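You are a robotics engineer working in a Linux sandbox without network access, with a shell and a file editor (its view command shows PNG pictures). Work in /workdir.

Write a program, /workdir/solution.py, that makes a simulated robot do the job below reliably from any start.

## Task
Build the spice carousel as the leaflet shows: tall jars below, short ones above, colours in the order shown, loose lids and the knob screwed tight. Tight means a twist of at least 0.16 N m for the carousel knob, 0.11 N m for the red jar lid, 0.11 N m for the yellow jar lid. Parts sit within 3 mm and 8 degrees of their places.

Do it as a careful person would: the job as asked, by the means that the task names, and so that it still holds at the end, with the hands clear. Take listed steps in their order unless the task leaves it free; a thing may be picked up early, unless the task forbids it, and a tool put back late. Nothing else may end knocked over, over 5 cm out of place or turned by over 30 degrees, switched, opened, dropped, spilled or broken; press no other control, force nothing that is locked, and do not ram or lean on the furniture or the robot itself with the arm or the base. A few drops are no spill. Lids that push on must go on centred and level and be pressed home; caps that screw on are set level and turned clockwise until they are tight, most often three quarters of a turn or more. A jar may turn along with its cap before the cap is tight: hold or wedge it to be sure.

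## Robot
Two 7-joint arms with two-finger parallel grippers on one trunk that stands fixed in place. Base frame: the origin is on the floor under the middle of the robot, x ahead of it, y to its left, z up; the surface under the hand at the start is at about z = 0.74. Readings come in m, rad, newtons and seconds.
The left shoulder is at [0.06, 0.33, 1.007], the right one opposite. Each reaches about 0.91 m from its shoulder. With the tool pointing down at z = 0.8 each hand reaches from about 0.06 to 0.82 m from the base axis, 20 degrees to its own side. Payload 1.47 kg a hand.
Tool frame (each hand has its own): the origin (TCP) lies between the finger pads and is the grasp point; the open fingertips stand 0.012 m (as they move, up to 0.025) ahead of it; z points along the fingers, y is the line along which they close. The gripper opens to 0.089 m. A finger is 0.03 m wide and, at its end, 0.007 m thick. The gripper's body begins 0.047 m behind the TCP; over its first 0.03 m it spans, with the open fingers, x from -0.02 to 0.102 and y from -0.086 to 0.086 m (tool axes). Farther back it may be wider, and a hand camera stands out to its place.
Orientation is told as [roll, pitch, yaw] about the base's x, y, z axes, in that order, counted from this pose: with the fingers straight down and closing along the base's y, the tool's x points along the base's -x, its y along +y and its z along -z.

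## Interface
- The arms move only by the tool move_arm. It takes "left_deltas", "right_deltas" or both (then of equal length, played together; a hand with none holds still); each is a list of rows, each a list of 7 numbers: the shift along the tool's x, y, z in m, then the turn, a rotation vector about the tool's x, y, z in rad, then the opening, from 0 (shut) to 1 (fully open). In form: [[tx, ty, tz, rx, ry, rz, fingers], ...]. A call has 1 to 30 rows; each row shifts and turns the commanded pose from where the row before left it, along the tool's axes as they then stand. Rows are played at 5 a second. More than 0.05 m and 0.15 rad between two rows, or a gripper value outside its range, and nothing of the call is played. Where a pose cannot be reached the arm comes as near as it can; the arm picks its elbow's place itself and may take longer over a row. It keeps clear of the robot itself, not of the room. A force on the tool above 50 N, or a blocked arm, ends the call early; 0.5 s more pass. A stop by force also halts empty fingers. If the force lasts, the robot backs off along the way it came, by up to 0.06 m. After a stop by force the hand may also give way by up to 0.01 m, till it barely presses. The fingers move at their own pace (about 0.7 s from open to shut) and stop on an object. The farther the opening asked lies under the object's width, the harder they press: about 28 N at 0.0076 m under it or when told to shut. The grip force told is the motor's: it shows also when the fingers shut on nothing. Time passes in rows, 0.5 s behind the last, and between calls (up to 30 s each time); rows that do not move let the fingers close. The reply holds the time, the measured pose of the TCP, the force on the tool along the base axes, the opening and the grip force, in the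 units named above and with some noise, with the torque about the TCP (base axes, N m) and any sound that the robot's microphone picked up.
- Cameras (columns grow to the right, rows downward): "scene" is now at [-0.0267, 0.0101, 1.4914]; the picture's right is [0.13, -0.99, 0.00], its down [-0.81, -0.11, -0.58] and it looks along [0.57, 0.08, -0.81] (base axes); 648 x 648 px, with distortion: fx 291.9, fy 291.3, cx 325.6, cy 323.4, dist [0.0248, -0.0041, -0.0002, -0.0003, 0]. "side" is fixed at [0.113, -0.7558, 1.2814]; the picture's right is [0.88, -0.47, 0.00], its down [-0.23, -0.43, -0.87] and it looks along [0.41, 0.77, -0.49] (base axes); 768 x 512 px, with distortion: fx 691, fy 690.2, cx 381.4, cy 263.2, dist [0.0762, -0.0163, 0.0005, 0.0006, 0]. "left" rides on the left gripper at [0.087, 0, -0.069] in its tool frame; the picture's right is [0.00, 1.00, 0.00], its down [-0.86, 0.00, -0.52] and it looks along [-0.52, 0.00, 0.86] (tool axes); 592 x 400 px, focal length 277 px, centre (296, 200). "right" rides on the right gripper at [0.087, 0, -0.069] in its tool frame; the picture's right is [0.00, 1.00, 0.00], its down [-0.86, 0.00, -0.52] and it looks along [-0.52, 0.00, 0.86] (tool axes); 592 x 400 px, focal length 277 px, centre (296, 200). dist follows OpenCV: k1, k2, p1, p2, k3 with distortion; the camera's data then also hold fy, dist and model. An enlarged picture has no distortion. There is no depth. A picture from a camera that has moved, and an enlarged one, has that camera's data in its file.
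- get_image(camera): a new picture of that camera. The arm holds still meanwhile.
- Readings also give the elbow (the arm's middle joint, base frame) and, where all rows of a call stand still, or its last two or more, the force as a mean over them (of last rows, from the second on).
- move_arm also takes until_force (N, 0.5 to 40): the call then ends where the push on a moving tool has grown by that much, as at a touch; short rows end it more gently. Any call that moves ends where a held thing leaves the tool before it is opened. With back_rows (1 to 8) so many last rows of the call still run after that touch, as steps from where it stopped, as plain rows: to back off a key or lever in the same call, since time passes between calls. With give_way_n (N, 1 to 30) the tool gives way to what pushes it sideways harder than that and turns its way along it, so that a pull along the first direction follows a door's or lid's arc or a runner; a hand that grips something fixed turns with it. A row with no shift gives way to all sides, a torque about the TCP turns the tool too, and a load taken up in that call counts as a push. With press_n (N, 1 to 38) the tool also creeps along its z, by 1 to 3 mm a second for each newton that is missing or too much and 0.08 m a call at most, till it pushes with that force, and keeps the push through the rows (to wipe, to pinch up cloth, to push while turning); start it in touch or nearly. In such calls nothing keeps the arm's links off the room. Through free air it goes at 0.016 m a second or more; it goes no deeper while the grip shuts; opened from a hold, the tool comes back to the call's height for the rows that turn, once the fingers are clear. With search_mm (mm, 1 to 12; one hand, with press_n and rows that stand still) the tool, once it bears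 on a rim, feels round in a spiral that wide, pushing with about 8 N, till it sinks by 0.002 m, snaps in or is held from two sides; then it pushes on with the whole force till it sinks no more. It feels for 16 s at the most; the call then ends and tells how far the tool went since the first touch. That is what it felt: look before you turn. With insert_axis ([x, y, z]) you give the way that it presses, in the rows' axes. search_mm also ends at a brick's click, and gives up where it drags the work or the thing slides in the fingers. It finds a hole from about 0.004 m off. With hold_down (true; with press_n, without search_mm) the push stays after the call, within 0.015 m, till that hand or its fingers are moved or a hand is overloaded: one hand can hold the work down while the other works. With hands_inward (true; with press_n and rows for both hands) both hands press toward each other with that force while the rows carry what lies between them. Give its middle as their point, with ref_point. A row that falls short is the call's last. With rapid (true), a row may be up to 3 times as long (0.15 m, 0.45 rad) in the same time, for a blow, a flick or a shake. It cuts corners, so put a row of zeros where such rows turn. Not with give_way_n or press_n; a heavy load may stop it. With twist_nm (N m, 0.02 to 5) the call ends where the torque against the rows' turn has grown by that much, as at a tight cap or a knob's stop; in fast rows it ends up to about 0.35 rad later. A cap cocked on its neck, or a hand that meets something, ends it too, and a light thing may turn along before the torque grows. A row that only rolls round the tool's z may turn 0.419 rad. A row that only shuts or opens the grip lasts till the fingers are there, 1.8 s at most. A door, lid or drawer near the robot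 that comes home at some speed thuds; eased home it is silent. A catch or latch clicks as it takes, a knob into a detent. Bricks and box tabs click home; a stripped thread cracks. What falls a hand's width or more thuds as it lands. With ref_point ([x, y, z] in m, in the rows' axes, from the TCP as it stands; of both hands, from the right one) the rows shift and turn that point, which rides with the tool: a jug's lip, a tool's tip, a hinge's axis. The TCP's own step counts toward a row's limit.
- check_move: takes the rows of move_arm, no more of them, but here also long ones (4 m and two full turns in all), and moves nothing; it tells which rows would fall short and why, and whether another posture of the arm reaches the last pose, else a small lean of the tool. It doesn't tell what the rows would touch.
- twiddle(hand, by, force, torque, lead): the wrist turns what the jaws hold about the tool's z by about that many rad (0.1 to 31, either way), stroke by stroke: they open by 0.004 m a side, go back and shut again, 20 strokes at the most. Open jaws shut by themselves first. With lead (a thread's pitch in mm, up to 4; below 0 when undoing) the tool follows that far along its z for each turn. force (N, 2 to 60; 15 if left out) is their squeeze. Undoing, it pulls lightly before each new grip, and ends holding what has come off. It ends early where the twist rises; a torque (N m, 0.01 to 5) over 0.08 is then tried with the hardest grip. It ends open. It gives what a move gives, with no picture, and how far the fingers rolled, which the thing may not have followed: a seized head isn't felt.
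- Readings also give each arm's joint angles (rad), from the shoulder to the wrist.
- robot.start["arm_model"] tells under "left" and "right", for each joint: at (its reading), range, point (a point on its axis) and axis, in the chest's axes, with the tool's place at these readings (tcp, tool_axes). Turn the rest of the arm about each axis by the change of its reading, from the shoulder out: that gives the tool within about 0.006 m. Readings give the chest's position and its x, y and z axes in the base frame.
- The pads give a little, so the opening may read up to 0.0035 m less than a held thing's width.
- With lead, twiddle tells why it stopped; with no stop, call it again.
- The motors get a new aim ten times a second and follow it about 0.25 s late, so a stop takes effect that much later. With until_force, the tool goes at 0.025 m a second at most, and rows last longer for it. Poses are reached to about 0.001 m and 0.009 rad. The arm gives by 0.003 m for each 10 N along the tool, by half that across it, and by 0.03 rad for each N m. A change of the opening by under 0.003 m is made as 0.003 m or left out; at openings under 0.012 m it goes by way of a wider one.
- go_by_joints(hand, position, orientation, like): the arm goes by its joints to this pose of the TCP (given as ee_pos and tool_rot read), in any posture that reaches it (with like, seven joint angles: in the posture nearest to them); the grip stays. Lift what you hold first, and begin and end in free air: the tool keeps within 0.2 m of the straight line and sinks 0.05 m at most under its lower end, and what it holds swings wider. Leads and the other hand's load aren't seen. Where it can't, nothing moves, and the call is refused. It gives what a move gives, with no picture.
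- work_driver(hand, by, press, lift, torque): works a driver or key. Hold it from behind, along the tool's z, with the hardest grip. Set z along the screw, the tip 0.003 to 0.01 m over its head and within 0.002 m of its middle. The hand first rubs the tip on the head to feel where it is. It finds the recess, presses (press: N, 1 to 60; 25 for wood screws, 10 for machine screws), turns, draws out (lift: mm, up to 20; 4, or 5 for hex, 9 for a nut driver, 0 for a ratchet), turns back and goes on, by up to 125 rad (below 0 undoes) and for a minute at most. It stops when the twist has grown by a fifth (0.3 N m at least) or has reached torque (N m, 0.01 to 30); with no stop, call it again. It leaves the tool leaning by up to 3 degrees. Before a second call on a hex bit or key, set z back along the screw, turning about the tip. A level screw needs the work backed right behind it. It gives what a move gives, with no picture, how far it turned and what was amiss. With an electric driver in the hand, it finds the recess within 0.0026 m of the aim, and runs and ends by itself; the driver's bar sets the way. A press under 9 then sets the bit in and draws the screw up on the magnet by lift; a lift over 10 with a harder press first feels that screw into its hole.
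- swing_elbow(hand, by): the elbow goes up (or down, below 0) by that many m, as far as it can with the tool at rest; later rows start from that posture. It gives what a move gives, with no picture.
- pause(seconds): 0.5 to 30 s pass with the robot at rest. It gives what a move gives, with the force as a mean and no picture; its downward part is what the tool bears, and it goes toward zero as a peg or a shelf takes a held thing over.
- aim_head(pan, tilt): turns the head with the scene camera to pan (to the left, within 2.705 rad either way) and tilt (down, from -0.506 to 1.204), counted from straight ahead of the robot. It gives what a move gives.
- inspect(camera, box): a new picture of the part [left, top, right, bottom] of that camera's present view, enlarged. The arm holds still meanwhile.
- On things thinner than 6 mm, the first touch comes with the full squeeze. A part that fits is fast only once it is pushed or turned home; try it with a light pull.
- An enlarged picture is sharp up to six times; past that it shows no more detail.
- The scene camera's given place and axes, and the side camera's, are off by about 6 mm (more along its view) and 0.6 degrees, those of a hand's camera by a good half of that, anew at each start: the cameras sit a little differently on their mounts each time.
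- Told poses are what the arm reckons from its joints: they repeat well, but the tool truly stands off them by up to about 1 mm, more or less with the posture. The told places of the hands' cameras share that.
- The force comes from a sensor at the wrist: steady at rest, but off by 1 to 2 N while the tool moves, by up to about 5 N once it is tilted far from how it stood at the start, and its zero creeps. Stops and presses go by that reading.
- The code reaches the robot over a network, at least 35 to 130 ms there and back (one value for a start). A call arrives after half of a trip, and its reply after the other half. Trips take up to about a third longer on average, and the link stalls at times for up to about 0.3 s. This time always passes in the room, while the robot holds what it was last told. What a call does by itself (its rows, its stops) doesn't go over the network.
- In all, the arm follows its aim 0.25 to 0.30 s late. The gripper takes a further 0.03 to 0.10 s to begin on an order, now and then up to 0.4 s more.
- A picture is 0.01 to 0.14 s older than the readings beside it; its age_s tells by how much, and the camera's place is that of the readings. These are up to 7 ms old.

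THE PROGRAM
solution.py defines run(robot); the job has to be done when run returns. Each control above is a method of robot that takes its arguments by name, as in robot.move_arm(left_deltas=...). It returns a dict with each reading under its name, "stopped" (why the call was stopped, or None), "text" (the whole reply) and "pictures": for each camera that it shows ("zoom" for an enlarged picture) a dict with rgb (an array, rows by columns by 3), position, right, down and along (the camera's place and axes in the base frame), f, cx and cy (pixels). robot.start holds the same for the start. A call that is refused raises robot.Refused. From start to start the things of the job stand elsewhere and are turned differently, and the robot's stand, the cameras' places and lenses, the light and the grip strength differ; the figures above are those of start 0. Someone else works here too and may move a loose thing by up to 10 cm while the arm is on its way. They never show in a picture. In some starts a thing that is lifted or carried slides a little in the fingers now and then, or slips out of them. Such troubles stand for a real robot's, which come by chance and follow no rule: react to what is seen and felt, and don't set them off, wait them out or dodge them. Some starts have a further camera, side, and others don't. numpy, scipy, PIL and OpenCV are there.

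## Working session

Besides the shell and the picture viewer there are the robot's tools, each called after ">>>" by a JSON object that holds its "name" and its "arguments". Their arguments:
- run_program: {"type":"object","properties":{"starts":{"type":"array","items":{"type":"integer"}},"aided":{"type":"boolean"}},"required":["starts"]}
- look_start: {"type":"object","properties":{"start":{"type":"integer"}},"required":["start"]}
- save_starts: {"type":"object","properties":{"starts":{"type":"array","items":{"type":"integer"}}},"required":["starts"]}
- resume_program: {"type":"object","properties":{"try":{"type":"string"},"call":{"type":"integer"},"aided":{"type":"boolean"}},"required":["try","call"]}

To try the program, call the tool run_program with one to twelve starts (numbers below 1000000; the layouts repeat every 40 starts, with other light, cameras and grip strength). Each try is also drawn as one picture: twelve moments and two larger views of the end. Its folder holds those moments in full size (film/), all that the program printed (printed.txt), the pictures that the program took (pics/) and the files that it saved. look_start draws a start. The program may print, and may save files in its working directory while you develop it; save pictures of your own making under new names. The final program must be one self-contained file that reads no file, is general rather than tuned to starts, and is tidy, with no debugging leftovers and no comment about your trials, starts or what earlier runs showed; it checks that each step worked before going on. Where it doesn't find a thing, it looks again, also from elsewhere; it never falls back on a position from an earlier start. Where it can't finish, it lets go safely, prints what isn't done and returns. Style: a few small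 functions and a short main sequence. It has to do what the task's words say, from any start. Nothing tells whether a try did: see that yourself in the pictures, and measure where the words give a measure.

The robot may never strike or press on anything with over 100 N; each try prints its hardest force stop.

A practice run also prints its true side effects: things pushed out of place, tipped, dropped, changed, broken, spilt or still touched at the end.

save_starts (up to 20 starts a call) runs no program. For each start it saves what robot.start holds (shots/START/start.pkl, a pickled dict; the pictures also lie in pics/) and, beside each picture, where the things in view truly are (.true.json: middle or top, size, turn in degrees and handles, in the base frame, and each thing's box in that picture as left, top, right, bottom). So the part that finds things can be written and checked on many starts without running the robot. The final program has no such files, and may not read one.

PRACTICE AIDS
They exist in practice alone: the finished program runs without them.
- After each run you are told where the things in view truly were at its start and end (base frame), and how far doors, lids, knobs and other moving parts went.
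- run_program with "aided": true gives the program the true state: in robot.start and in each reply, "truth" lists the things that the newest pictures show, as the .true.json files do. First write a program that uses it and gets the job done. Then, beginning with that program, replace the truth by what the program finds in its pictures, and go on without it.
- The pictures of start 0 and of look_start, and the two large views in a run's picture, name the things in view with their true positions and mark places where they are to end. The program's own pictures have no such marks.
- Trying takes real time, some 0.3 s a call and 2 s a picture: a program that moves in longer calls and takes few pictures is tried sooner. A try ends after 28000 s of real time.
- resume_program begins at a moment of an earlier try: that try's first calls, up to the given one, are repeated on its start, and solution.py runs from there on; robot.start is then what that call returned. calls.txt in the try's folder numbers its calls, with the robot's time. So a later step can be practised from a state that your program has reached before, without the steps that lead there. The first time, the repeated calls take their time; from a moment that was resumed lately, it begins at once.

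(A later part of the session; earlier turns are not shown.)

```bash
cd /workdir/dev; ls; cat mk.sh; cat exp.py | head -120
```

```text
a.png
b.png
ba.py
base.py
e1.py
e10.py
e13.py
e14.py
e15.py
e16.py
e17.py
e18.py
e19.py
e2.py
e20.py
e21.py
e22.py
e23.py
e24.py
e25.py
e3.py
e4.py
e5.py
e6.py
e7.py
e8.py
e9.py
ed.py
ef.py
exp.py
f1.py
f2.py
f3.py
hm.py
j.py
k.py
k2.py
last.sh
lay0.pkl
lay13.pkl
lay14.pkl
lay24.pkl
lay29.pkl
lay3.pkl
lay31.pkl
lay33.pkl
lay34.pkl
lay36.pkl
lay4.pkl
leaf0.pkl
leaf13.pkl
leaf14.pkl
leaf24.pkl
leaf29.pkl
leaf3.pkl
leaf31.pkl
leaf33.pkl
leaf34.pkl
leaf36.pkl
leaf4.pkl
lg.sh
lib.py
lidtab.py
m0.png
m1.png
m2.png
m3.png
mk.sh
mont.py
mount0.pkl
mount13.pkl
mount14.pkl
mount24.pkl
mount29.pkl
mount3.pkl
mount33.pkl
mount34.pkl
mount36.pkl
o1.txt
o2.txt
off.py
p1.py
p2.py
p3.py
p4.py
q.py
res.sh
resume_tail.py
s1.py
st1.py
st2.py
st3.py
sum.sh
t.py
t1.py
t2.py
t3.py
tail.py
v.py
x.py
x0.npy
x1.py
#!/bin/bash
# mk.sh dev [tail] | final
cd /workdir/dev
if [ "$1" = final ]; then
  for f in p1.py p2.py p3.py p4.py; do grep -v '#D$' $f; [ $f != p4.py ] && printf '\n\n'; done > ../solution.py
else
  for f in p1.py p2.py p3.py p4.py tail.py $2; do cat $f; printf '\n\n'; done > ../solution.py
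fi
python3 -m py_compile ../solution.py && wc -l ../solution.py; rm -rf ../__pycache__
def run(robot):
    R = dict(robot.start); L, H = Arm(robot, R, 'left'), Arm(robot, R, 'right')
    c = np.array([0.7238, 0.060, 0.93]); h0 = heading_of(L.pose[1]); start = L.pose
    def show(tag):
        print(tag, f"{wrap(h0 - heading_of(L.pose[1])):.3f} z {L.pose[0][2]:.4f} gap {L.gap:.4f} tw {L.twist(c):.3f}", L['ft_force'], L['torque'], f"| H {H.twist(c):.3f}", H['ft_force'], H.gap, (R['stopped'] or '')[:150])
    lead = 0.003 / 2 / np.pi
    for angle, step, lim in ((0.79, 0.11, 0.14), (0.79, 0.11, 0.14), (0.25, 0.03, 0.26), (0.79, 0.11, 0.14), (0.79, 0.11, 0.14)):
        L.opening = 0.0
        L.play([L.pose] + arc(L.pose, c, -angle, -angle * lead, step), expect_stop=True, twist_nm=lim); show('stroke')
        L.play([]); show(' rest')
        L.fingers(0.048); show(' open')
        L.go(start); L.settle_at(start, 0.0007); show(' back')
```

```bash
cd /workdir/dev; cat p4.py
```

```text
# ---------------------------------------------------------------- the job

ROD_TOP = 0.171
HEIGHTS = {"ring": 0.018, "lower tray": 0.026, "sleeve": 0.056, "upper tray": 0.126, "knob": 0.156}   # over the foot's underside
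THREADS = {"lid": (0.003, 0.003), "knob": (0.00125, 0.0075)}       # pitch, and depth from set on to seated
LEAST_TURN = {"lid": 6.15, "knob": 33.0}                           # what comes tight sooner isn't seated
TIGHT = 0.2
TRIES = 4


def sits_at(thing, place):
    return np.linalg.norm(thing.p - place) < 0.005 and thing.tilt < 0.15


def install(bench, thing, seat, fall=0.0):
    """Brings a part to its seat in the carousel, lets go, and checks that it sits there."""
    def place():
        return seat.ghost(thing).p - fall * UP, seat.base.R if thing.is_jar else thing.R

    if not sits_at(thing, place()[0]):
        release(bench, arm := bring(bench, thing, seat))
        views = [arm.look()]
        if thing.is_jar:
            check_carousel(bench, views)
        thing.place(*place())
        if thing.is_jar and not shows_jar(bench, thing, views, 0.72):
            raise Trouble(f"the {thing} isn't in its pocket")
        if abs(refit(bench, thing, views)) > 0.005 or not sits_at(thing, place()[0]):
            raise Trouble(f"the {thing} doesn't sit in its place")
    thing.place(*place())
    bench.loose.remove(thing)
    bench.built.append(thing)


def thread_on(bench, part, height):
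    """Puts a part on the rod. The ring slides down the last bit, since the rod leaves the hand no room there."""
    fall = 0.019 * (part.kind == "ring")
    seat = Seat(bench.foot, (height + fall) * UP, ROD_TOP - height - fall, holds=1 if part.kind == "ring" else 2)
    install(bench, part, seat, fall)


def make_room(bench):
    """Moves away the low parts that the carousel would hem in as it grows."""
    bulk = np.vstack([Shape.circle(bench.foot.p, 0.082, z)[0][::2] for z in np.arange(0.03, 0.19, 0.012)])
    for thing in [t for t in bench.loose if not t.kind.endswith(("tray", "tall")) and bench.tried[t] < 2]:
        near = bench.obstacles(fixed=[thing], points=[bulk])
        if not any(stances(arm, hold, thing, hold.width + 0.016, near) for hold in HOLDS[thing.kind] for arm in bench.arms):
            bench.tried[thing] += 1
            set_aside(bench, thing)


def pocket(tray, jar):
    return Seat(tray, POCKET_CIRCLE * level(COLOURS.index(jar.colour) * np.pi / 3) + 0.005 * UP, slack=0.0025)


def ways_round(bench, tray, angle):
    """Ways to swing a jar, and with it the tray, by this angle."""
    near, around, found = bench.obstacles(), bench.obstacles(without=[tray, *tray.riders]), []
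    for jar, arm in product(tray.riders, bench.arms):
        for hold in HOLDS[jar.kind][:4]:
            key = arm, hold, jar, round(3 * bearing(jar.p - tray.p))
            for start in stances(arm, hold, jar, hold.width + 0.009, near):
                poses = [swung(start.pose, tray.p, angle * t) for t in (1, 0.5)]
                cost, blockers = around.judge(arm, poses, hold.width)
                cost += start.cost + arm.strain(raised(poses[0], 0.05)) + 0.2 * arm.is_parked + 2 * bench.tried[key]
                found += [(cost, key, start.pose)] * int(cost < np.inf and not blockers + start.blockers)
    return sorted(found, key=lambda way: way[0])


def turn_tray(bench, tray, angle, within):
    """Turns a tray on the rod by swinging one of its jars round."""
    goal = bearing(tray.R[:, 0]) + angle
    for _ in range(9):
        rest = wrap(goal - bearing(tray.R[:, 0]))
        if abs(rest) < within:
            return
        steps = [rest / np.ceil(abs(rest) / most) for most in (1.35, 0.6)]
        step, options = next(((s, options) for s in steps if (options := ways_round(bench, tray, s))), (0, []))
        if not options:
            break
        _, bench.plan, pose = options[0]
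        arm, hold, jar, _ = bench.plan
        log("turn", round(step, 3), "by", jar, arm.name, HOLDS[jar.kind].index(hold))  #D
        check_carousel(bench, [hover(bench, arm, pose)], jar)
        path = [swung(pose, tray.p, step * t) for t in (0, 0.5, 1)]
        insist(arm.reaches([*path, raised(path[2], 0.05)]))
        straddle(arm, jar, hold.like(jar, pose), hold.width + 0.008)
        arm.grip(hold.width)
        arm.play(arc(arm.pose, tray.p, step + 0.015 * np.sign(step)))
        tray.place(tray.p, rot(step * UP) @ tray.R)
        release(bench, arm)
        check_carousel(bench, [arm.look()])
    raise Trouble("the tray doesn't turn as it should")


def turn_to_front(tray, point, side):
    """The turn that brings a point of the tray to face the shoulder on this side."""
    return wrap(bearing([0.06, 0.2 * np.sign(side), 0] - tray.p) - bearing(point - tray.p))


def cost_to_bring(bench, thing, seat):
    return min([way.cost for way in ways(bench, thing, seat)], default=np.inf)


def add_jar(bench, tray, jars):
    """Stands the handiest of the jars in its pocket, and turns the tray first if no pocket is in easy reach."""
    def seated(jar):
        return sits_at(jar, pocket(tray, jar).ghost(jar).p)

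    def turn(jar):
        return turn_to_front(tray, pocket(tray, jar).ghost(jar).p, jar.p[1])

    waiting = [jar for jar in jars if jar in bench.loose]
    if not tray.riders and not any(map(seated, waiting)):     # any pocket will do for the first
        sixths = round(turn(min(waiting, key=lambda jar: jar.tilt)) / (np.pi / 3))
        tray.place(tray.p, tray.R @ rot(sixths * np.pi / 3 * UP))
    costs = {jar: -1 if seated(jar) else cost_to_bring(bench, jar, pocket(tray, jar)) for jar in waiting}
    jar = min(waiting, key=costs.get)
    log("costs", *(f"{j.colour} {c:.2f}" for j, c in costs.items()))  #D
    if costs[jar] > 1.5 and tray.riders:
        jar = min(waiting, key=lambda jar: abs(turn(jar)))
        turn_tray(bench, tray, turn(jar), 0.4)
    install(bench, jar, pocket(tray, jar))
    tray.riders.append(jar)
    bench.placed.add(jar)


def put_back(bench):
    while bench.lost:
        add_jar(bench, bench.top, bench.lost)


def check_jars(bench):
    """Looks whether all jars still stand in the top tray, and puts back those that don't."""
    count_jars(bench)
    if bench.lost:
        resurvey(bench)
        put_back(bench)


def set_lid(bench, tray, jar, lid):
    """Sets a lid level on its jar."""
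    seat = Seat(jar, (jar.shape.height - 0.009) * UP, holds=4)
    if cost_to_bring(bench, lid, seat) > 1.0:
        turn_tray(bench, tray, turn_to_front(tray, jar.p, lid.p[1]), 0.4)
    release(bench, arm := bring(bench, lid, seat))
    lid.place(seat.ghost(lid).p, jar.R)
    view, others = arm.look(), [t for t in bench.built if t is not jar]
    shares = [fit([t.moved(t.p, t.R)], [view], BUILT_IN, others)[0] for t in (lid, jar)]
    log("   lid on?", np.round(np.array(shares) / bench.typical, 2))  #D
    if shares[0] < max(0.45 * bench.typical, shares[1]):
        raise Trouble(f"the lid doesn't sit on the {jar}")
    jar.kind = jar.kind.split()[-1]
    bench.loose.remove(lid)


def stroke_start(arm, thing, start, width):
    """Takes the open fingers round a lid or knob to where a stroke starts, as deep as it has gone by now."""
    pitch, depth = THREADS[thing.kind]
    arm.opening, pose = width + 0.005, raised(start, -np.clip(thing.turned / (2 * np.pi) * pitch, 0, depth))
    arm.play([arm.pose] + arc(arm.pose, thing.p, wrap(heading_of(pose[1]) - heading_of(arm.pose[1])), step=0.14))
    arm.settle_at(pose, 0.0007)
    arm.opening = 0.0


def stroke(arm, thing, angle, step, width, **options):
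    """Turns a lid or knob clockwise by an angle and lets go. Returns whether the twist stopped it, and that twist."""
    heading, lead = heading_of(arm.pose[1]), THREADS[thing.kind][0] / (2 * np.pi)
    stopped = arm.play([arm.pose] + arc(arm.pose, thing.p, -angle, -angle * lead, step), expect_stop=True, **options)
    arm.check_grip(width)
    thing.turned += wrap(heading - heading_of(arm.pose[1]))
    twist = arm.twist(thing.p)
    arm.fingers(width + 0.005)
    log("   stroke", round(thing.turned, 2), round(angle, 2), stopped, round(twist - arm.twist(thing.p), 3), arm["ft_force"], round(arm.pose[0][2], 4)) if stopped or abs(angle) < 0.26 or abs(twist - arm.twist(thing.p)) > 0.06 else 0  #D
    return stopped, twist - arm.twist(thing.p)


def screw(arm, thing, start, sweep, width):
    """Turns a lid or knob till it is tight: in whole strokes while it runs freely, then in short and slow ones."""
    pitch, depth = THREADS[thing.kind]
    lead, firm, snug = pitch / (2 * np.pi), 0, False
    while firm < 2:
        if thing.turned * lead > depth + 0.004:
            thing.turned = 0.0
            raise Trouble(f"the {thing} doesn't come tight")
        stroke_start(arm, thing, start, width)
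        angle, step, limit = (0.25, 0.03, 0.26) if snug else (sweep, 0.11, 0.14)
        stopped, twist = stroke(arm, thing, angle, step, width, twist_nm=limit)
        firm = (firm + (stopped or twist > TIGHT)) * snug
        snug = stopped or twist > 0.08
    log("tight after", round(thing.turned, 2))  #D
    if thing.turned < LEAST_TURN[thing.kind]:
        while thing.turned > -1:
            stroke_start(arm, thing, swung(start, thing.p, -sweep), width)
            stroke(arm, thing, -sweep, 0.08, width)
        thing.turned = 0.0
        raise Trouble(f"the {thing} stuck before it was seated")


def gather_crew(bench, tray, jar, lid):
    """Chooses how the two hands will work on a jar's lid, clears their room and turns the jar to them."""
    for _ in range(5):
        obstacles = bench.obstacles(without=[tray, *tray.riders])
        if not (options := crews(bench.arms, tray, jar, lid_on(jar, lid), obstacles, bench.tried)):
            break
        crew = options[0]
        log("crew", round(crew.cost, 2), crew.turner.name, "turn", round(crew.turn, 2), "hold", HOLDS["lid"].index(crew.hold), "sweep", round(crew.sweep, 2), *crew.blockers)  #D
        if not crew.blockers:
            turn_tray(bench, tray, crew.turn, 0.06)
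            return crew
        set_aside(bench, crew.blockers[0], None, [hand_skin(backed_off(crew.steady, d), OPEN) for d in (0, 0.05, 0.1)])
    raise Trouble(f"no way for two hands to work on the {jar}")


def lid_on(jar, lid):
    """The lid, placed as it is set on the jar."""
    lid.place(jar.at(jar.shape.height - 0.0095), jar.R)
    return lid


def steady(bench, crew, jar):
    """Takes hold of a jar from the side, as it stands in its pocket."""
    arm, planned = crew.holder, crew.steady
    grip = min(STEADYING[jar.kind], key=lambda g: np.linalg.norm(g.R[:, 2] - planned[1][2]))
    arm.opening = 0.06
    bench.approach(arm, backed_off(grip.like(jar, planned), 0.11))
    insist(arm.reaches([grip.like(jar, planned)]))
    arm.settle_at(backed_off(grip.like(jar, planned), 0.05), 0.001)
    seen, across = jar.moved(jar.p, jar.R), arm.pose[1][:, 1]
    share = fit([seen], [arm.look()], BUILT_IN, [t for t in bench.things if t is not jar])[0]
    log("   steady sees", round(share / bench.typical, 2), (seen.p - jar.p) * 1000, seen.R[:2, 2])  #D
    if share < 0.45 * bench.typical:
        raise Trouble(f"the {jar} isn't where it should be")
    off = seen.middle - jar.middle
    pose = shifted(grip.like(jar, planned), off @ across * across + off * UP)
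    arm.opening = 0.053
    arm.settle_at(backed_off(pose, 0.03), 0.0007)
    if arm.touch(pose):
        raise Trouble(f"the hand met something on its way to the {jar}")
    arm.settle_at(pose)
    if jar.kind == "short":                                   # the fingers only clear the lid if they lie on the pocket's rim
        arm.fingers(0.046)
        arm.play(line(pose, raised(pose, -0.004), split=8), expect_stop=True, until_force=4)
        log("   rim", bool(arm.readings["stopped"]), round((arm.pose[0][2] - pose[0][2]) * 1000, 1), arm["ft_force"], arm.gap)  #D
    arm.grip(0.042)
    log("   steadied", arm.gap, arm["ft_force"], arm.pose[0])  #D


def screw_lid(bench, tray, jar, lid):
    """Screws a jar's lid tight, while the other hand holds the jar."""
    crew = gather_crew(bench, tray, jar, lid)
    turner, holder, bench.plan = crew.turner, crew.holder, crew.key
    bench.park(turner)
    try:
        steady(bench, crew, jar)
        turner.opening = OPEN
        bench.approach(turner, bench.clear_above(turner, raised(crew.start, 0.04)))
        check_carousel(bench, [turner.look()], jar)
        start = crew.hold.like(lid_on(jar, lid), crew.start)
        insist(turner.reaches([start, swung(start, lid.p, -crew.sweep)]))
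        straddle(turner, lid, start, 0.048)
        screw(turner, lid, start, crew.sweep, 0.043)
    finally:
        if not turner.is_parked:
            release(bench, turner)
            bench.park(turner)
        if np.linalg.norm(holder.pose[0] - jar.middle) < 0.08:
            holder.fingers(0.05)
            holder.go(backed_off(holder.pose, 0.11))
    check_carousel(bench, [holder.look()], jar)
    bench.park(holder)


def align(bench, lower, upper):
    """Turns the upper tray till each colour stands over its own."""
    for _ in range(5):
        bench.plan = arm = min(bench.arms, key=lambda arm: arm.is_parked + 2 * bench.tried[arm])
        view = face_carousel(bench, arm, 1.3, 0.16, 0.2)
        for tray in (lower, upper):
            refit(bench, tray, [view])
        offset = wrap(bearing(lower.R[:, 0]) - bearing(upper.R[:, 0]))
        log("offset", round(offset, 3))  #D
        if abs(offset) < 0.025:
            return
        turn_tray(bench, upper, offset, 0.02)
    raise Trouble("the trays don't stay in line")


def set_knob(bench, knob):
    """Sets the knob on the rod and starts its thread."""
    arm = bring(bench, knob, Seat(bench.foot, (HEIGHTS["knob"] + 0.0075) * UP, 0.0075, holds=3))
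    arm.play(arc(arm.pose, bench.foot.p, -0.3))
    release(bench, arm)
    bench.loose.remove(knob)
    bench.built.append(knob)


def screw_knob(bench, knob):
    """Screws the knob tight, in strokes as long as the arm allows."""
    obstacles, options = bench.obstacles(without=[knob]), []
    for key in product(bench.arms, HOLDS["knob"][:3]):
        arm, hold = key
        poses = [hold.tool(knob, spin) for spin in SPINS]
        costs = [obstacles.judge(arm, [raised(pose, h) for h in (0, -0.008)], 0.04)[0] + arm.strain(raised(pose, 0.04)) for pose in poses]
        cost, k, sweep = best_stroke(np.array(costs) / 8, (3, 6, 9, 11)[:max(4 - int(bench.tried[key]), 1)])
        options.append((cost + 0.02 * (arm.is_parked + bench.tried[key]), key, poses[k], sweep))
    cost, bench.plan, start, sweep = min(options, key=lambda option: option[0])
    if cost == np.inf:
        raise Trouble("no way to turn the knob")
    arm, hold = bench.plan
    log("knob", arm.name, HOLDS["knob"].index(hold), sweep)  #D
    check_carousel(bench, [hover(bench, arm, start, 0.04)])
    knob.place(knob.p, np.eye(3))
    start = hold.like(knob, start)
    insist(arm.reaches([swung(start, knob.p, -sweep * t) for t in (0, 0.3, 0.6, 1, 0.6, 0.3, 0)]))
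    straddle(arm, knob, start, hold.width + 0.01)
    screw(arm, knob, start, sweep, hold.width)
    release(bench, arm)


def let_go(bench):
    """Puts back what a hand still holds, and takes both hands out of the way."""
    for arm in sorted(bench.arms, key=lambda arm: arm.load is not None):
        if arm.load and arm.gap > arm.hold.width - 0.005:
            arm.go(bench.clear_above(arm, arm.pose))
            bench.travel(arm, raised(arm.origin, 0.03))
            arm.touch(arm.origin)
        if arm.load or not arm.is_parked:
            release(bench, arm)
        bench.park(arm)


def withdraw(bench):
    """Leaves the work with the hands clear."""
    for _ in range(TRIES):
        with suppress(Trouble, Replan):
            return let_go(bench)


def attempt(bench, step, *parts):
    """Does a step. If something goes wrong, it clears the hands, looks over the table and starts afresh."""
    troubles, upset = 0, False
    for _ in range(6 * TRIES):
        try:
            if upset or any(arm.load for arm in bench.arms):
                let_go(bench)
            if upset:
                resurvey(bench)
            upset, bench.plan = False, None
            put_back(bench)
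            step(bench, *parts)
            return True
        except Replan:
            log("Replan")  #D
            bench.tried[bench.plan] += 1
        except Trouble as trouble:
            print(f"Trouble: {trouble}")
            bench.tried[bench.plan] += 0.4
            troubles, upset, bench.plan = troubles + 1, True, None
            if troubles == TRIES:
                break
    return False


def kit():
    """The loose parts that the leaflet lists."""
    return ([Thing(kind, "wood") for kind in ("knob", "tray", "tray")] + [Thing("ring", "white"), Thing("sleeve", "white")]
            + [Thing("lid", colour) for colour in ("yellow", "red", "red")]
            + [Thing("open tall" if colour in ("red", "yellow") else "tall", colour) for colour in COLOURS]
            + [Thing("open short" if colour == "red" else "short", colour) for colour in COLOURS])


def leaflet_steps(bench):
    """The steps in the leaflet's order: each a name, a function and its parts."""
    def parts(name):
        return sorted((t for t in bench.loose if name in str(t)), key=lambda t: -t.p[1])

    def lid_steps(name, tray, lid):
        jar, = parts(name)
        return [(f"{jar.colour} lid of the {name.split()[-1]} jar", step, tray, jar, lid) for step in (set_lid, screw_lid)]

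    lower_tray, upper_tray = parts("tray")
    return [("glide ring", thread_on, *parts("ring"), HEIGHTS["ring"]),
            ("lower tray", make_room),
            ("lower tray", thread_on, lower_tray, HEIGHTS["lower tray"]),
            *[("tall jars", add_jar, lower_tray, parts("tall"))] * 6,
            *lid_steps("yellow open tall", lower_tray, *parts("yellow lid")),
            *lid_steps("red open tall", lower_tray, parts("red lid")[0]),
            ("tall jars", check_jars),
            ("sleeve", thread_on, *parts("sleeve"), HEIGHTS["sleeve"]),
            ("upper tray", thread_on, upper_tray, HEIGHTS["upper tray"]),
            *[("short jars", add_jar, upper_tray, parts("short"))] * 6,
            *lid_steps("red open short", upper_tray, parts("red lid")[1]),
            ("short jars", check_jars),
            ("colours over each other", align, lower_tray, upper_tray),
            ("knob", set_knob, *parts("knob")),
            ("knob", screw_knob, *parts("knob")),
            ("last check of the colours", align, lower_tray, upper_tray)]


def run(robot):
    bench = Bench(robot, Thing("foot", "wood"), kit())
    try:
        survey(bench)
    except Trouble as trouble:
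        return print(f"Not done: nothing is built, since {trouble}")
    steps = leaflet_steps(bench)
    while steps and attempt(bench, *steps[0][1:]):
        steps.pop(0)
    withdraw(bench)
    if steps:
        print("Not done:", ", ".join(dict.fromkeys(name for name, *_ in steps)))
```

```bash
cd /workdir/dev; cat p2.py
```

```text
# ---------------------------------------------------------------- the arms

OPEN = 0.0888
TOOL_AT_ZERO = np.diag([-1.0, 1.0, -1.0])


class Trouble(Exception):
    """A step didn't go as planned."""


class Replan(Exception):
    """Nothing is amiss, but the step has to be planned anew."""


def attitude(heading, tilt):
    """The camera stands towards heading; the fingers lean that way by tilt (camera up), or away (camera low)."""
    return rot(heading * UP) @ rot([0, -tilt, 0]) @ np.diag([1.0, -1.0, -1.0])


def heading_of(R):
    return bearing(-R[:, 1]) - np.pi / 2


def shifted(pose, by):
    return pose[0] + by, pose[1]


def raised(pose, height):
    return shifted(pose, height * UP)


def at_least(pose, height):
    return raised(pose, max(height - pose[0][2], 0))


def backed_off(pose, distance):
    return shifted(pose, -distance * pose[1][:, 2])


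def swung(pose, centre, angle):
    """The pose turned about the vertical through centre."""
    return centre + rot(angle * UP) @ (pose[0] - centre), rot(angle * UP) @ pose[1]


def arc(pose, centre, angle, rise=0.0, step=0.08):
    return [raised(swung(pose, centre, angle * t), rise * t) for t in np.linspace(0, 1, int(abs(angle) / step) + 2)[1:]]


def line(start, end, turn=None, split=1):
    """Poses from start to end, split to a row. The heading changes by turn, or else the short way round."""
    (p0, R0), (p1, R1) = start, end
    turn = wrap(heading_of(R1) - heading_of(R0)) if turn is None else turn
    rest = Rotation.from_matrix(R0.T @ rot(-turn * UP) @ R1).as_rotvec()
    count = int(max(np.linalg.norm(p1 - p0) / 0.035, (abs(turn) + np.linalg.norm(rest)) / 0.14) + 1) * split
    return [(p0 + t * (p1 - p0), rot(t * turn * UP) @ R0 @ rot(t * rest)) for t in np.linspace(0, 1, count + 1)[1:]]


def through(stops):
    return [pose for a, b in zip(stops, stops[1:]) for pose in line(a, b)]


class Arm:
    """One arm with its gripper and camera. Poses are pairs (TCP, tool axes)."""

    def __init__(self, robot, readings, name):
        self.robot, self.readings, self.name = robot, readings, name
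        self.side = 1 if name == "left" else -1
        self.shoulder = np.array([0.06, 0.33 * self.side, 1.007])
        self.rest = np.array([0.36, 0.54 * self.side, 1.07]), attitude(0.3 * self.side, 0.4)
        self.camera, self.opening = Camera(), OPEN
        self.load = self.hold = self.origin = None

    def __getitem__(self, reading):
        return np.array(self.readings[f"{self.name}_{reading}"])

    @property
    def pose(self):
        return self["ee_pos"], Rotation.from_euler("xyz", self["tool_rot"]).as_matrix() @ TOOL_AT_ZERO

    @property
    def gap(self):
        return float(self["opening"])

    @property
    def is_parked(self):
        return np.linalg.norm(self.pose[0] - self.rest[0]) < 0.02

    def twist(self, centre):
        """The torque on the hand about the vertical through centre. Its zero changes with the hand's pose."""
        return (self["torque"] + np.cross(self.pose[0] - centre, self["ft_force"]))[2]

    def roll(self, pose):
        """The heading of a pose against the direction from the shoulder: about the angle of the last joint."""
        return wrap(heading_of(pose[1]) - bearing(pose[0] - self.shoulder))

    def wrist(self, pose):
        """About the middle of the wrist, which stands off the tool's axis towards a point under the shoulder."""
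        on_axis = pose[0] - 0.2467 * pose[1][:, 2]
        towards = self.shoulder - 0.3 * (1 + pose[1][2, 2]) * UP - on_axis
        return on_axis + 0.076 * unit(towards - (towards @ pose[1][:, 2]) * pose[1][:, 2])

    def elbow(self, wrist):
        """Where the elbow is when it stands as high as it goes."""
        way, reach = unit(wrist - self.shoulder), min(np.linalg.norm(wrist - self.shoulder), 0.648)
        along = (reach ** 2 + 0.2977 ** 2 - 0.3512 ** 2) / (2 * reach)
        return self.shoulder + along * way + np.sqrt(0.2977 ** 2 - along ** 2) * unit(UP - way[2] * way)

    def posture(self, pose):
        """Roughly the joint angles for a pose, with the elbow high and the forearm untwisted."""
        elbow = self.elbow(wrist := self.wrist(pose))
        azimuth = bearing(wrist - self.shoulder)
        upper, fore, tool = (np.arctan2(v @ level(azimuth), v[2]) for v in (elbow - self.shoulder, wrist - elbow, pose[1][:, 2]))
        upper, fore = upper - 0.177, fore + 0.223
        angles = -self.side * azimuth, upper, 0, fore - upper, 0, tool % (2 * np.pi) - fore, self.side * self.roll(pose)
        return [float(angle) for angle in angles]

    def bones(self, pose):
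        """Points along the forearm and the wrist."""
        joints = [self.elbow(wrist := self.wrist(pose)), wrist, backed_off(pose, 0.2467)[0], backed_off(pose, 0.13)[0]]
        return np.vstack([np.linspace(a, b, n) for a, b, n in zip(joints, joints[1:], (12, 4, 5))])

    @property
    def skin(self):
        """Points on the hand and the forearm as they stand."""
        rings = self.bones(self.pose)[:, None] + 0.05 * np.vstack([np.eye(3), -np.eye(3)])
        return np.vstack([hand_skin(self.pose, self.gap), *rings])

    def slack(self, pose):
        """How much farther the arm could stretch at this pose."""
        return 0.649 - np.linalg.norm(self.wrist(pose) - self.shoulder)

    def strain(self, pose):
        """The cost of a pose for the arm alone."""
        slack, roll = self.slack(pose), abs(self.roll(pose))
        return 20 * max(0.04 - slack, 0) + 0.4 * (roll / np.pi) ** 2 if slack > 0.006 and roll < 3.0 else np.inf

    def flight(self, start, end):
        """As line, but turning the way that keeps the last joint within its range."""
        roll = self.roll(start)
        if np.allclose(start[0], self.pose[0], atol=0.15) and abs(roll) > 2.4:
            joint = self["joint angles"][6] * self.side
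            roll = joint + wrap(roll - joint)
        sweep = bearing(end[0] - self.shoulder) - bearing(start[0] - self.shoulder)
        return line(start, end, self.roll(end) - roll + sweep)

    def rows(self, poses):
        return [[*map(float, R.T @ (q - p)), *map(float, Rotation.from_matrix(R.T @ Q).as_rotvec()), self.opening / OPEN]
                for (p, R), (q, Q) in zip([self.pose, *poses], poses)]

    def reaches(self, stops):
        """Asks the robot whether the arm, as it stands, can go through these poses."""
        poses = through([self.pose, *stops])
        rows = self.rows([poses[k] for k in np.unique(np.linspace(0, len(poses) - 1, 30).astype(int))])
        try:
            text = self.robot.check_move(**{f"{self.name}_deltas": rows})["text"]
        except self.robot.Refused:
            log("   check refused")  #D
            return False
        if "every row is in reach" not in text: log("   check:", text[text.find("(row"):][:130])  #D
        return "every row is in reach" in text

    def swing_to(self, pose):
        """Goes to a pose by the joints, which undoes the twists that rows leave in the arm. Tells whether it could."""
        angles = Rotation.from_matrix(pose[1] @ TOOL_AT_ZERO).as_euler("xyz")
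        try:
            self.readings.update(self.robot.go_by_joints(
                hand=self.name, position=pose[0].tolist(), orientation=angles.tolist(), like=self.posture(pose)))
            note(self, self.readings, pose)  #D
        except self.robot.Refused:
            log("   swing refused", self.name, pose[0], round(heading_of(pose[1]), 2), pose[1][2])  #D
            return False
        return True

    def play(self, poses, expect_stop=False, **options):
        """Follows the poses and comes to rest. Tells whether the move was stopped."""
        rows = self.rows(poses) + [[0.0] * 6 + [self.opening / OPEN]]
        for i in range(0, len(rows), 30):
            reply = self.robot.move_arm(**{f"{self.name}_deltas": rows[i:i + 30]}, **options)
            self.readings.update(reply)
            note(self, reply)  #D
            if reply["stopped"] and not expect_stop:
                raise Trouble(f"the {self.name} arm was stopped: {reply['stopped']}")
            if reply["stopped"]:
                return True
        return False

    def go(self, pose, **options):
        return self.play(line(self.pose, pose), **options)

    def settle_at(self, pose, within=0.0004):
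        """Goes to a pose near by, and again while it stands off it."""
        for _ in range(3):
            if np.linalg.norm(self.pose[0] - pose[0]) < within and np.allclose(self.pose[1], pose[1], atol=15 * within):
                return
            self.go(pose)
        if np.linalg.norm(self.pose[0] - pose[0]) > 0.003:
            raise Trouble(f"the {self.name} arm falls short")

    def touch(self, pose, force=7):
        """Goes slowly towards a pose. Tells whether it met something."""
        return self.go(pose, expect_stop=True, until_force=force)

    def feel_for_hole(self):
        """Rubs what the hand holds round on what it bears on, till it sinks. Tells whether it did."""
        height = self.pose[0][2]
        self.play([self.pose], expect_stop=True, press_n=8, search_mm=5, insert_axis=(-self.pose[1][2]).tolist())
        log("   felt", (height - self.pose[0][2]) * 1000, self.readings["text"][-300:])  #D
        return self.pose[0][2] < height - 0.004

    def fingers(self, opening):
        self.opening = min(opening, OPEN)
        self.play([])

    def grip(self, width):
        self.fingers(0.0)
        self.check_grip(width)

    def check_grip(self, width):
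        if not -0.005 < self.gap - width < 0.0025:
            raise Trouble(f"the {self.name} hand closed to {self.gap:.4f} m, not on something {width:.4f} m wide")

    def look(self):
        picture = self.robot.get_image(camera=self.name)["pictures"][self.name]
        view = View(picture, self.camera, *self.pose, self.gap)
        keep(self, view, picture)  #D
        return view


# ---------------------------------------------------------------- planning

class Hold:
    """A way to have a thing in the hand: its pose (p, R) in the tool frame, and its width between the pads."""

    def __init__(self, p, R, width):
        self.p, self.R, self.width = p, R, width

    def tool(self, thing, spin):
        """The tool's pose for a thing that stands so, the hand being turned round the thing's axis by spin."""
        R = thing.R @ rot(spin * UP) @ self.R.T
        return thing.p - R @ self.p, R

    def spin(self, thing, pose):
        return bearing((thing.R.T @ pose[1] @ self.R)[:, 0])

    def like(self, thing, pose):
        """The tool's pose for the thing that is most like the one given."""
        return self.tool(thing, self.spin(thing, pose))

    def carried(self, thing, pose):
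        return thing.moved(pose[0] + pose[1] @ self.p, pose[1] @ self.R)


def pinch(height, tilt, width, depth, x=0.0):
    """The pads meet the thing's axis at that height, depth behind the fingertips and x off their middle."""
    R = attitude(0, tilt).T
    return Hold(np.array([x, 0, tip_reach(width) - depth]) - height * R[:, 2], R, width)


def jar_holds(height):
    return ([pinch(height - 0.016, tilt, 0.042, 0.008, 0.007) for tilt in (0.35, 0.55, 0.15, 0.75)]
            + [pinch(height - 0.016, tilt, 0.042, 0.008) for tilt in (-0.75, -1.0, 1.0)]
            + [pinch(0.55 * height, tilt, 0.042, 0.007) for tilt in (0.8, -0.8, 1.57, -1.57)])


HOLDS = {
    "ring": [pinch(0.0047, 0.66, 0.040, 0.003, -0.012), pinch(0.004, 0.0, 0.040, 0.0025)],
    "tray": [pinch(0.020, 0.66, 0.025, 0.003, -0.012)],
    "sleeve": [pinch(0.060, tilt, 0.0224, 0.003, -0.012) for tilt in (0.66, 0.9)]
    + [pinch(0.06, 0.0, 0.0224, 0.008), pinch(0.055, 0.8, 0.0224, 0.0), pinch(0.035, 1.57, 0.0224, 0.006)],
    "lid": [pinch(0.0105, tilt, 0.043, 0.004, x / 1000)
            for tilt, x in ((0.0, 0), (0.15, 0), (0.3, -3), (0.5, -6), (-0.25, 3), (-0.45, 6))],
    "knob": [pinch(0.0475, tilt, 0.033, 0.007) for tilt in (0.78, 0.55, 0.3, 1.47, -1.47)]
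    + [Hold(np.array([0, -0.03, tip_reach(0.06) - 0.006]), rot([-np.pi / 2, 0, 0]) @ rot(np.pi / 2 * UP), 0.060)],
    "tall": jar_holds(0.082), "open tall": jar_holds(0.082), "short": jar_holds(0.052), "open short": jar_holds(0.052),
}
STEADYING = {"tall": [pinch(0.034, tilt, 0.042, 0.007) for tilt in (-0.9, -1.0)],
             "short": [pinch(0.027, -1.57, 0.042, 0.006)]}
SPINS = np.arange(24) * np.pi / 12
ROOM_NEEDED = np.array([1.5, 1.5, 3, 3, 4, 4, 8, 6, 4, 2, 10]) / 1000     # by each box of the hand
ROOM_IN_FLIGHT = np.maximum(2 * ROOM_NEEDED, 0.014)


def room(pose, gap, points, needed=ROOM_NEEDED):
    """How far each point is from the hand, in multiples of the room that is needed there (3 at most)."""
    q, boxes = (points - pose[0]) @ pose[1], hand_boxes(gap)
    q[:, 1] = abs(q[:, 1])
    near = (abs(q[:, 0] - 0.02) < 0.115) & (q[:, 1] < 0.105) & (q[:, 2] < 0.04)
    d = np.maximum(boxes[:, None, 0::2] - q[near], q[near] - boxes[:, None, 1::2])
    result = np.full(len(points), 3.0)
    result[near] = np.minimum((np.linalg.norm(np.maximum(d, 0), axis=2) / needed[:, None]).min(0), 3)
    return result


def hand_skin(pose, gap):
    """Points along the edges of the hand's boxes."""
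    corners = box_corners(hand_boxes(gap))
    edges = [corners[:, i] * t + corners[:, i | bit] * (1 - t)
             for bit in (1, 2, 4) for i in range(8) if not i & bit for t in np.linspace(0, 1, 7)]
    return pose[0] + np.vstack(edges) @ pose[1].T


class Obstacles:
    """Points on all that a hand may run into, each with its owner if that could be moved away."""

    def __init__(self, fixed, loose):
        self.loose = list(loose)
        pieces = [fixed] + [t.skin for t in self.loose]
        self.points, self.owners = np.vstack(pieces), np.repeat(np.arange(len(pieces)) - 1, [len(p) for p in pieces])

    def wrist_room(self, arm, pose):
        wrist = arm.wrist(pose)
        return (cdist([wrist], self.points)[0] - 0.055) / 0.01 if wrist[2] < 1.0 else np.array(3.0)

    def judge(self, arm, poses, gap, ground=MAT):
        """The cost of coming to the first pose by way of the others (infinite if it can't be) and what is in the way."""
        strain = arm.strain(poses[0])
        rooms, corners = np.full(len(self.points), 3.0), box_corners(hand_boxes(gap))
        for pose in poses:
            heights = (pose[0][2] + corners @ pose[1][2]).min(1).reshape(2, -1) - ground
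            if strain == np.inf or heights[:, :2].min() < 0 or heights[:, 2:].min() < 0.007 or arm.wrist(pose)[2] < ground + 0.07:
                return np.inf, []
            rooms = np.minimum(rooms, np.minimum(room(pose, gap, self.points), self.wrist_room(arm, pose)))
        owners = np.unique(self.owners[rooms < 1])
        if -1 in owners:
            return np.inf, []
        blockers, least = [self.loose[i] for i in owners], rooms[~np.isin(self.owners, owners)].min()
        return strain + 0.3 * (3 - least) + sum(5 if t.kind == "tray" else 1.5 for t in blockers), blockers

    def passable(self, poses, gap, arm):
        """Whether the hand and what it carries pass all with room to spare."""
        for pose in poses:
            if room(pose, gap, self.points, ROOM_IN_FLIGHT).min() < 1 or self.wrist_room(arm, pose).min() < 1:
                return False
            if arm.load:
                skin = arm.hold.carried(arm.load, pose).skin
                centre = (skin.min(0) + skin.max(0))[:2] / 2
                radius = np.linalg.norm(skin[:, :2] - centre, axis=1).max() + 0.015
                under = np.linalg.norm(self.points[:, :2] - centre, axis=1) < radius
                if skin[:, 2].min() < self.points[under, 2].max(initial=MAT) + 0.015:
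                    return False
        return True


class Seat:
    """Where a thing is to go: offset from a base part, in that part's axes, and by depth below the mouth of the fit.

    A thing that stops less than slack above it counts as seated."""

    def __init__(self, base, offset=(0, 0, 0), depth=0.009, slack=0.006, holds=None):
        self.base, self.offset, self.holds = base, np.array(offset, float), holds
        self.depth, self.entry, self.slack = depth, depth + 0.007, min(slack, depth - 0.003)

    def ghost(self, thing):
        return thing.moved(self.base.p + self.base.R @ self.offset, self.base.R)


Stance = namedtuple("Stance", "cost pose blockers")
Way = namedtuple("Way", "cost key arm hold take put")
Crew = namedtuple("Crew", "cost key turn turner hold start sweep holder steady blockers")


def stances(arm, hold, thing, gap, obstacles, spins=SPINS, rise=0.09):
    """The best ways for the hand to stand round a thing."""
    found, ground = [], min(MAT, thing.skin[:, 2].min()) - 0.0002
    for spin in spins:
        pose = hold.tool(thing, spin)
        if pose[1][2, 2] < -0.4 and abs(pose[1][2, 1]) < 0.3 and arm.slack(raised(pose, rise)) > 0.004:
            cost, blockers = obstacles.judge(arm, [raised(pose, h) for h in (0, 0.025, 0.05, 0.075, 0.1)], gap, ground)
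            found += [Stance(cost + 2 * abs(pose[1][2, 1]), pose, blockers)] * int(cost < np.inf)
    return sorted(found, key=lambda s: s.cost)[:3]


def best_stroke(costs, steps):
    """Of the costs at all SPINS, the run of one of these lengths that is best: its cost, upper end and sweep."""
    options = [(np.max([np.roll(costs, k) for k in range(n + 1)], 0) + 0.8 / n, n) for n in steps]
    worst, n = min(options, key=lambda option: option[0].min())
    return worst.min(), worst.argmin(), n * SPINS[1]


def crews(arms, tray, jar, lid, obstacles, tried):
    """Ways for one hand to steady a jar in its pocket while the other turns the lid, the tray being turned first."""
    outward, found = bearing(jar.p - tray.p), []
    neighbours = np.vstack([t.skin for t in tray.riders if t is not jar])
    rod = np.r_[tray.p[:2], 0] + np.arange(0.85, 0.92, 0.004)[:, None] * UP
    for grip, off, hold in product(STEADYING[jar.kind], (0, -0.2, 0.2), HOLDS["lid"][:4]):
        steady = grip.tool(jar, outward + off - bearing(jar.R[:, 0]))
        poses, other_hand = [hold.tool(lid, spin) for spin in SPINS], hand_skin(steady, 0.042)
        rooms = np.array([min(room(pose, 0.048, other_hand, np.maximum(ROOM_NEEDED * 0.8, 0.004)).min(),
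                              room(pose, 0.048, rod, ROOM_NEEDED + 0.004).min()) for pose in poses])
        crowding = np.where(rooms < 1, np.inf, 1 / np.maximum(rooms, 1)) + 0.3 * (3 - room(steady, 0.05, neighbours).min())
        for side, (turner, holder) in product(np.arange(-5, 6) * np.pi / 12, (arms, arms[::-1])):
            turn = wrap(np.pi + side - outward)
            turned, held = [swung(pose, tray.p, turn) for pose in poses], swung(steady, tray.p, turn)
            strains = [c if c == np.inf else c + turner.strain(raised(pose, 0.02)) for c, pose in zip(crowding, turned)]
            cost, k, sweep = best_stroke(np.array(strains), (1, 2, 3, 4))
            if cost < np.inf:
                more, blockers = obstacles.judge(holder, [backed_off(held, d) for d in (0, 0.02, 0.04, 0.07, 0.11)], 0.06)
                askew = abs(wrap(holder.roll(held) - np.pi)) * abs(held[1][2, 0])
                apart = min(cdist(holder.bones(held), turner.bones(turned[k - n])).min() for n in (0, round(sweep / SPINS[1])))
                cost += more + askew ** 2 + 30 * max(0.15 - apart, 0) + tried[key := (jar.kind, turner, side)]
                found.append(Crew(cost, key, turn, turner, hold, turned[k], sweep, holder, held, blockers))
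    return sorted((crew for crew in found if crew.cost < np.inf), key=lambda crew: crew.cost)
```

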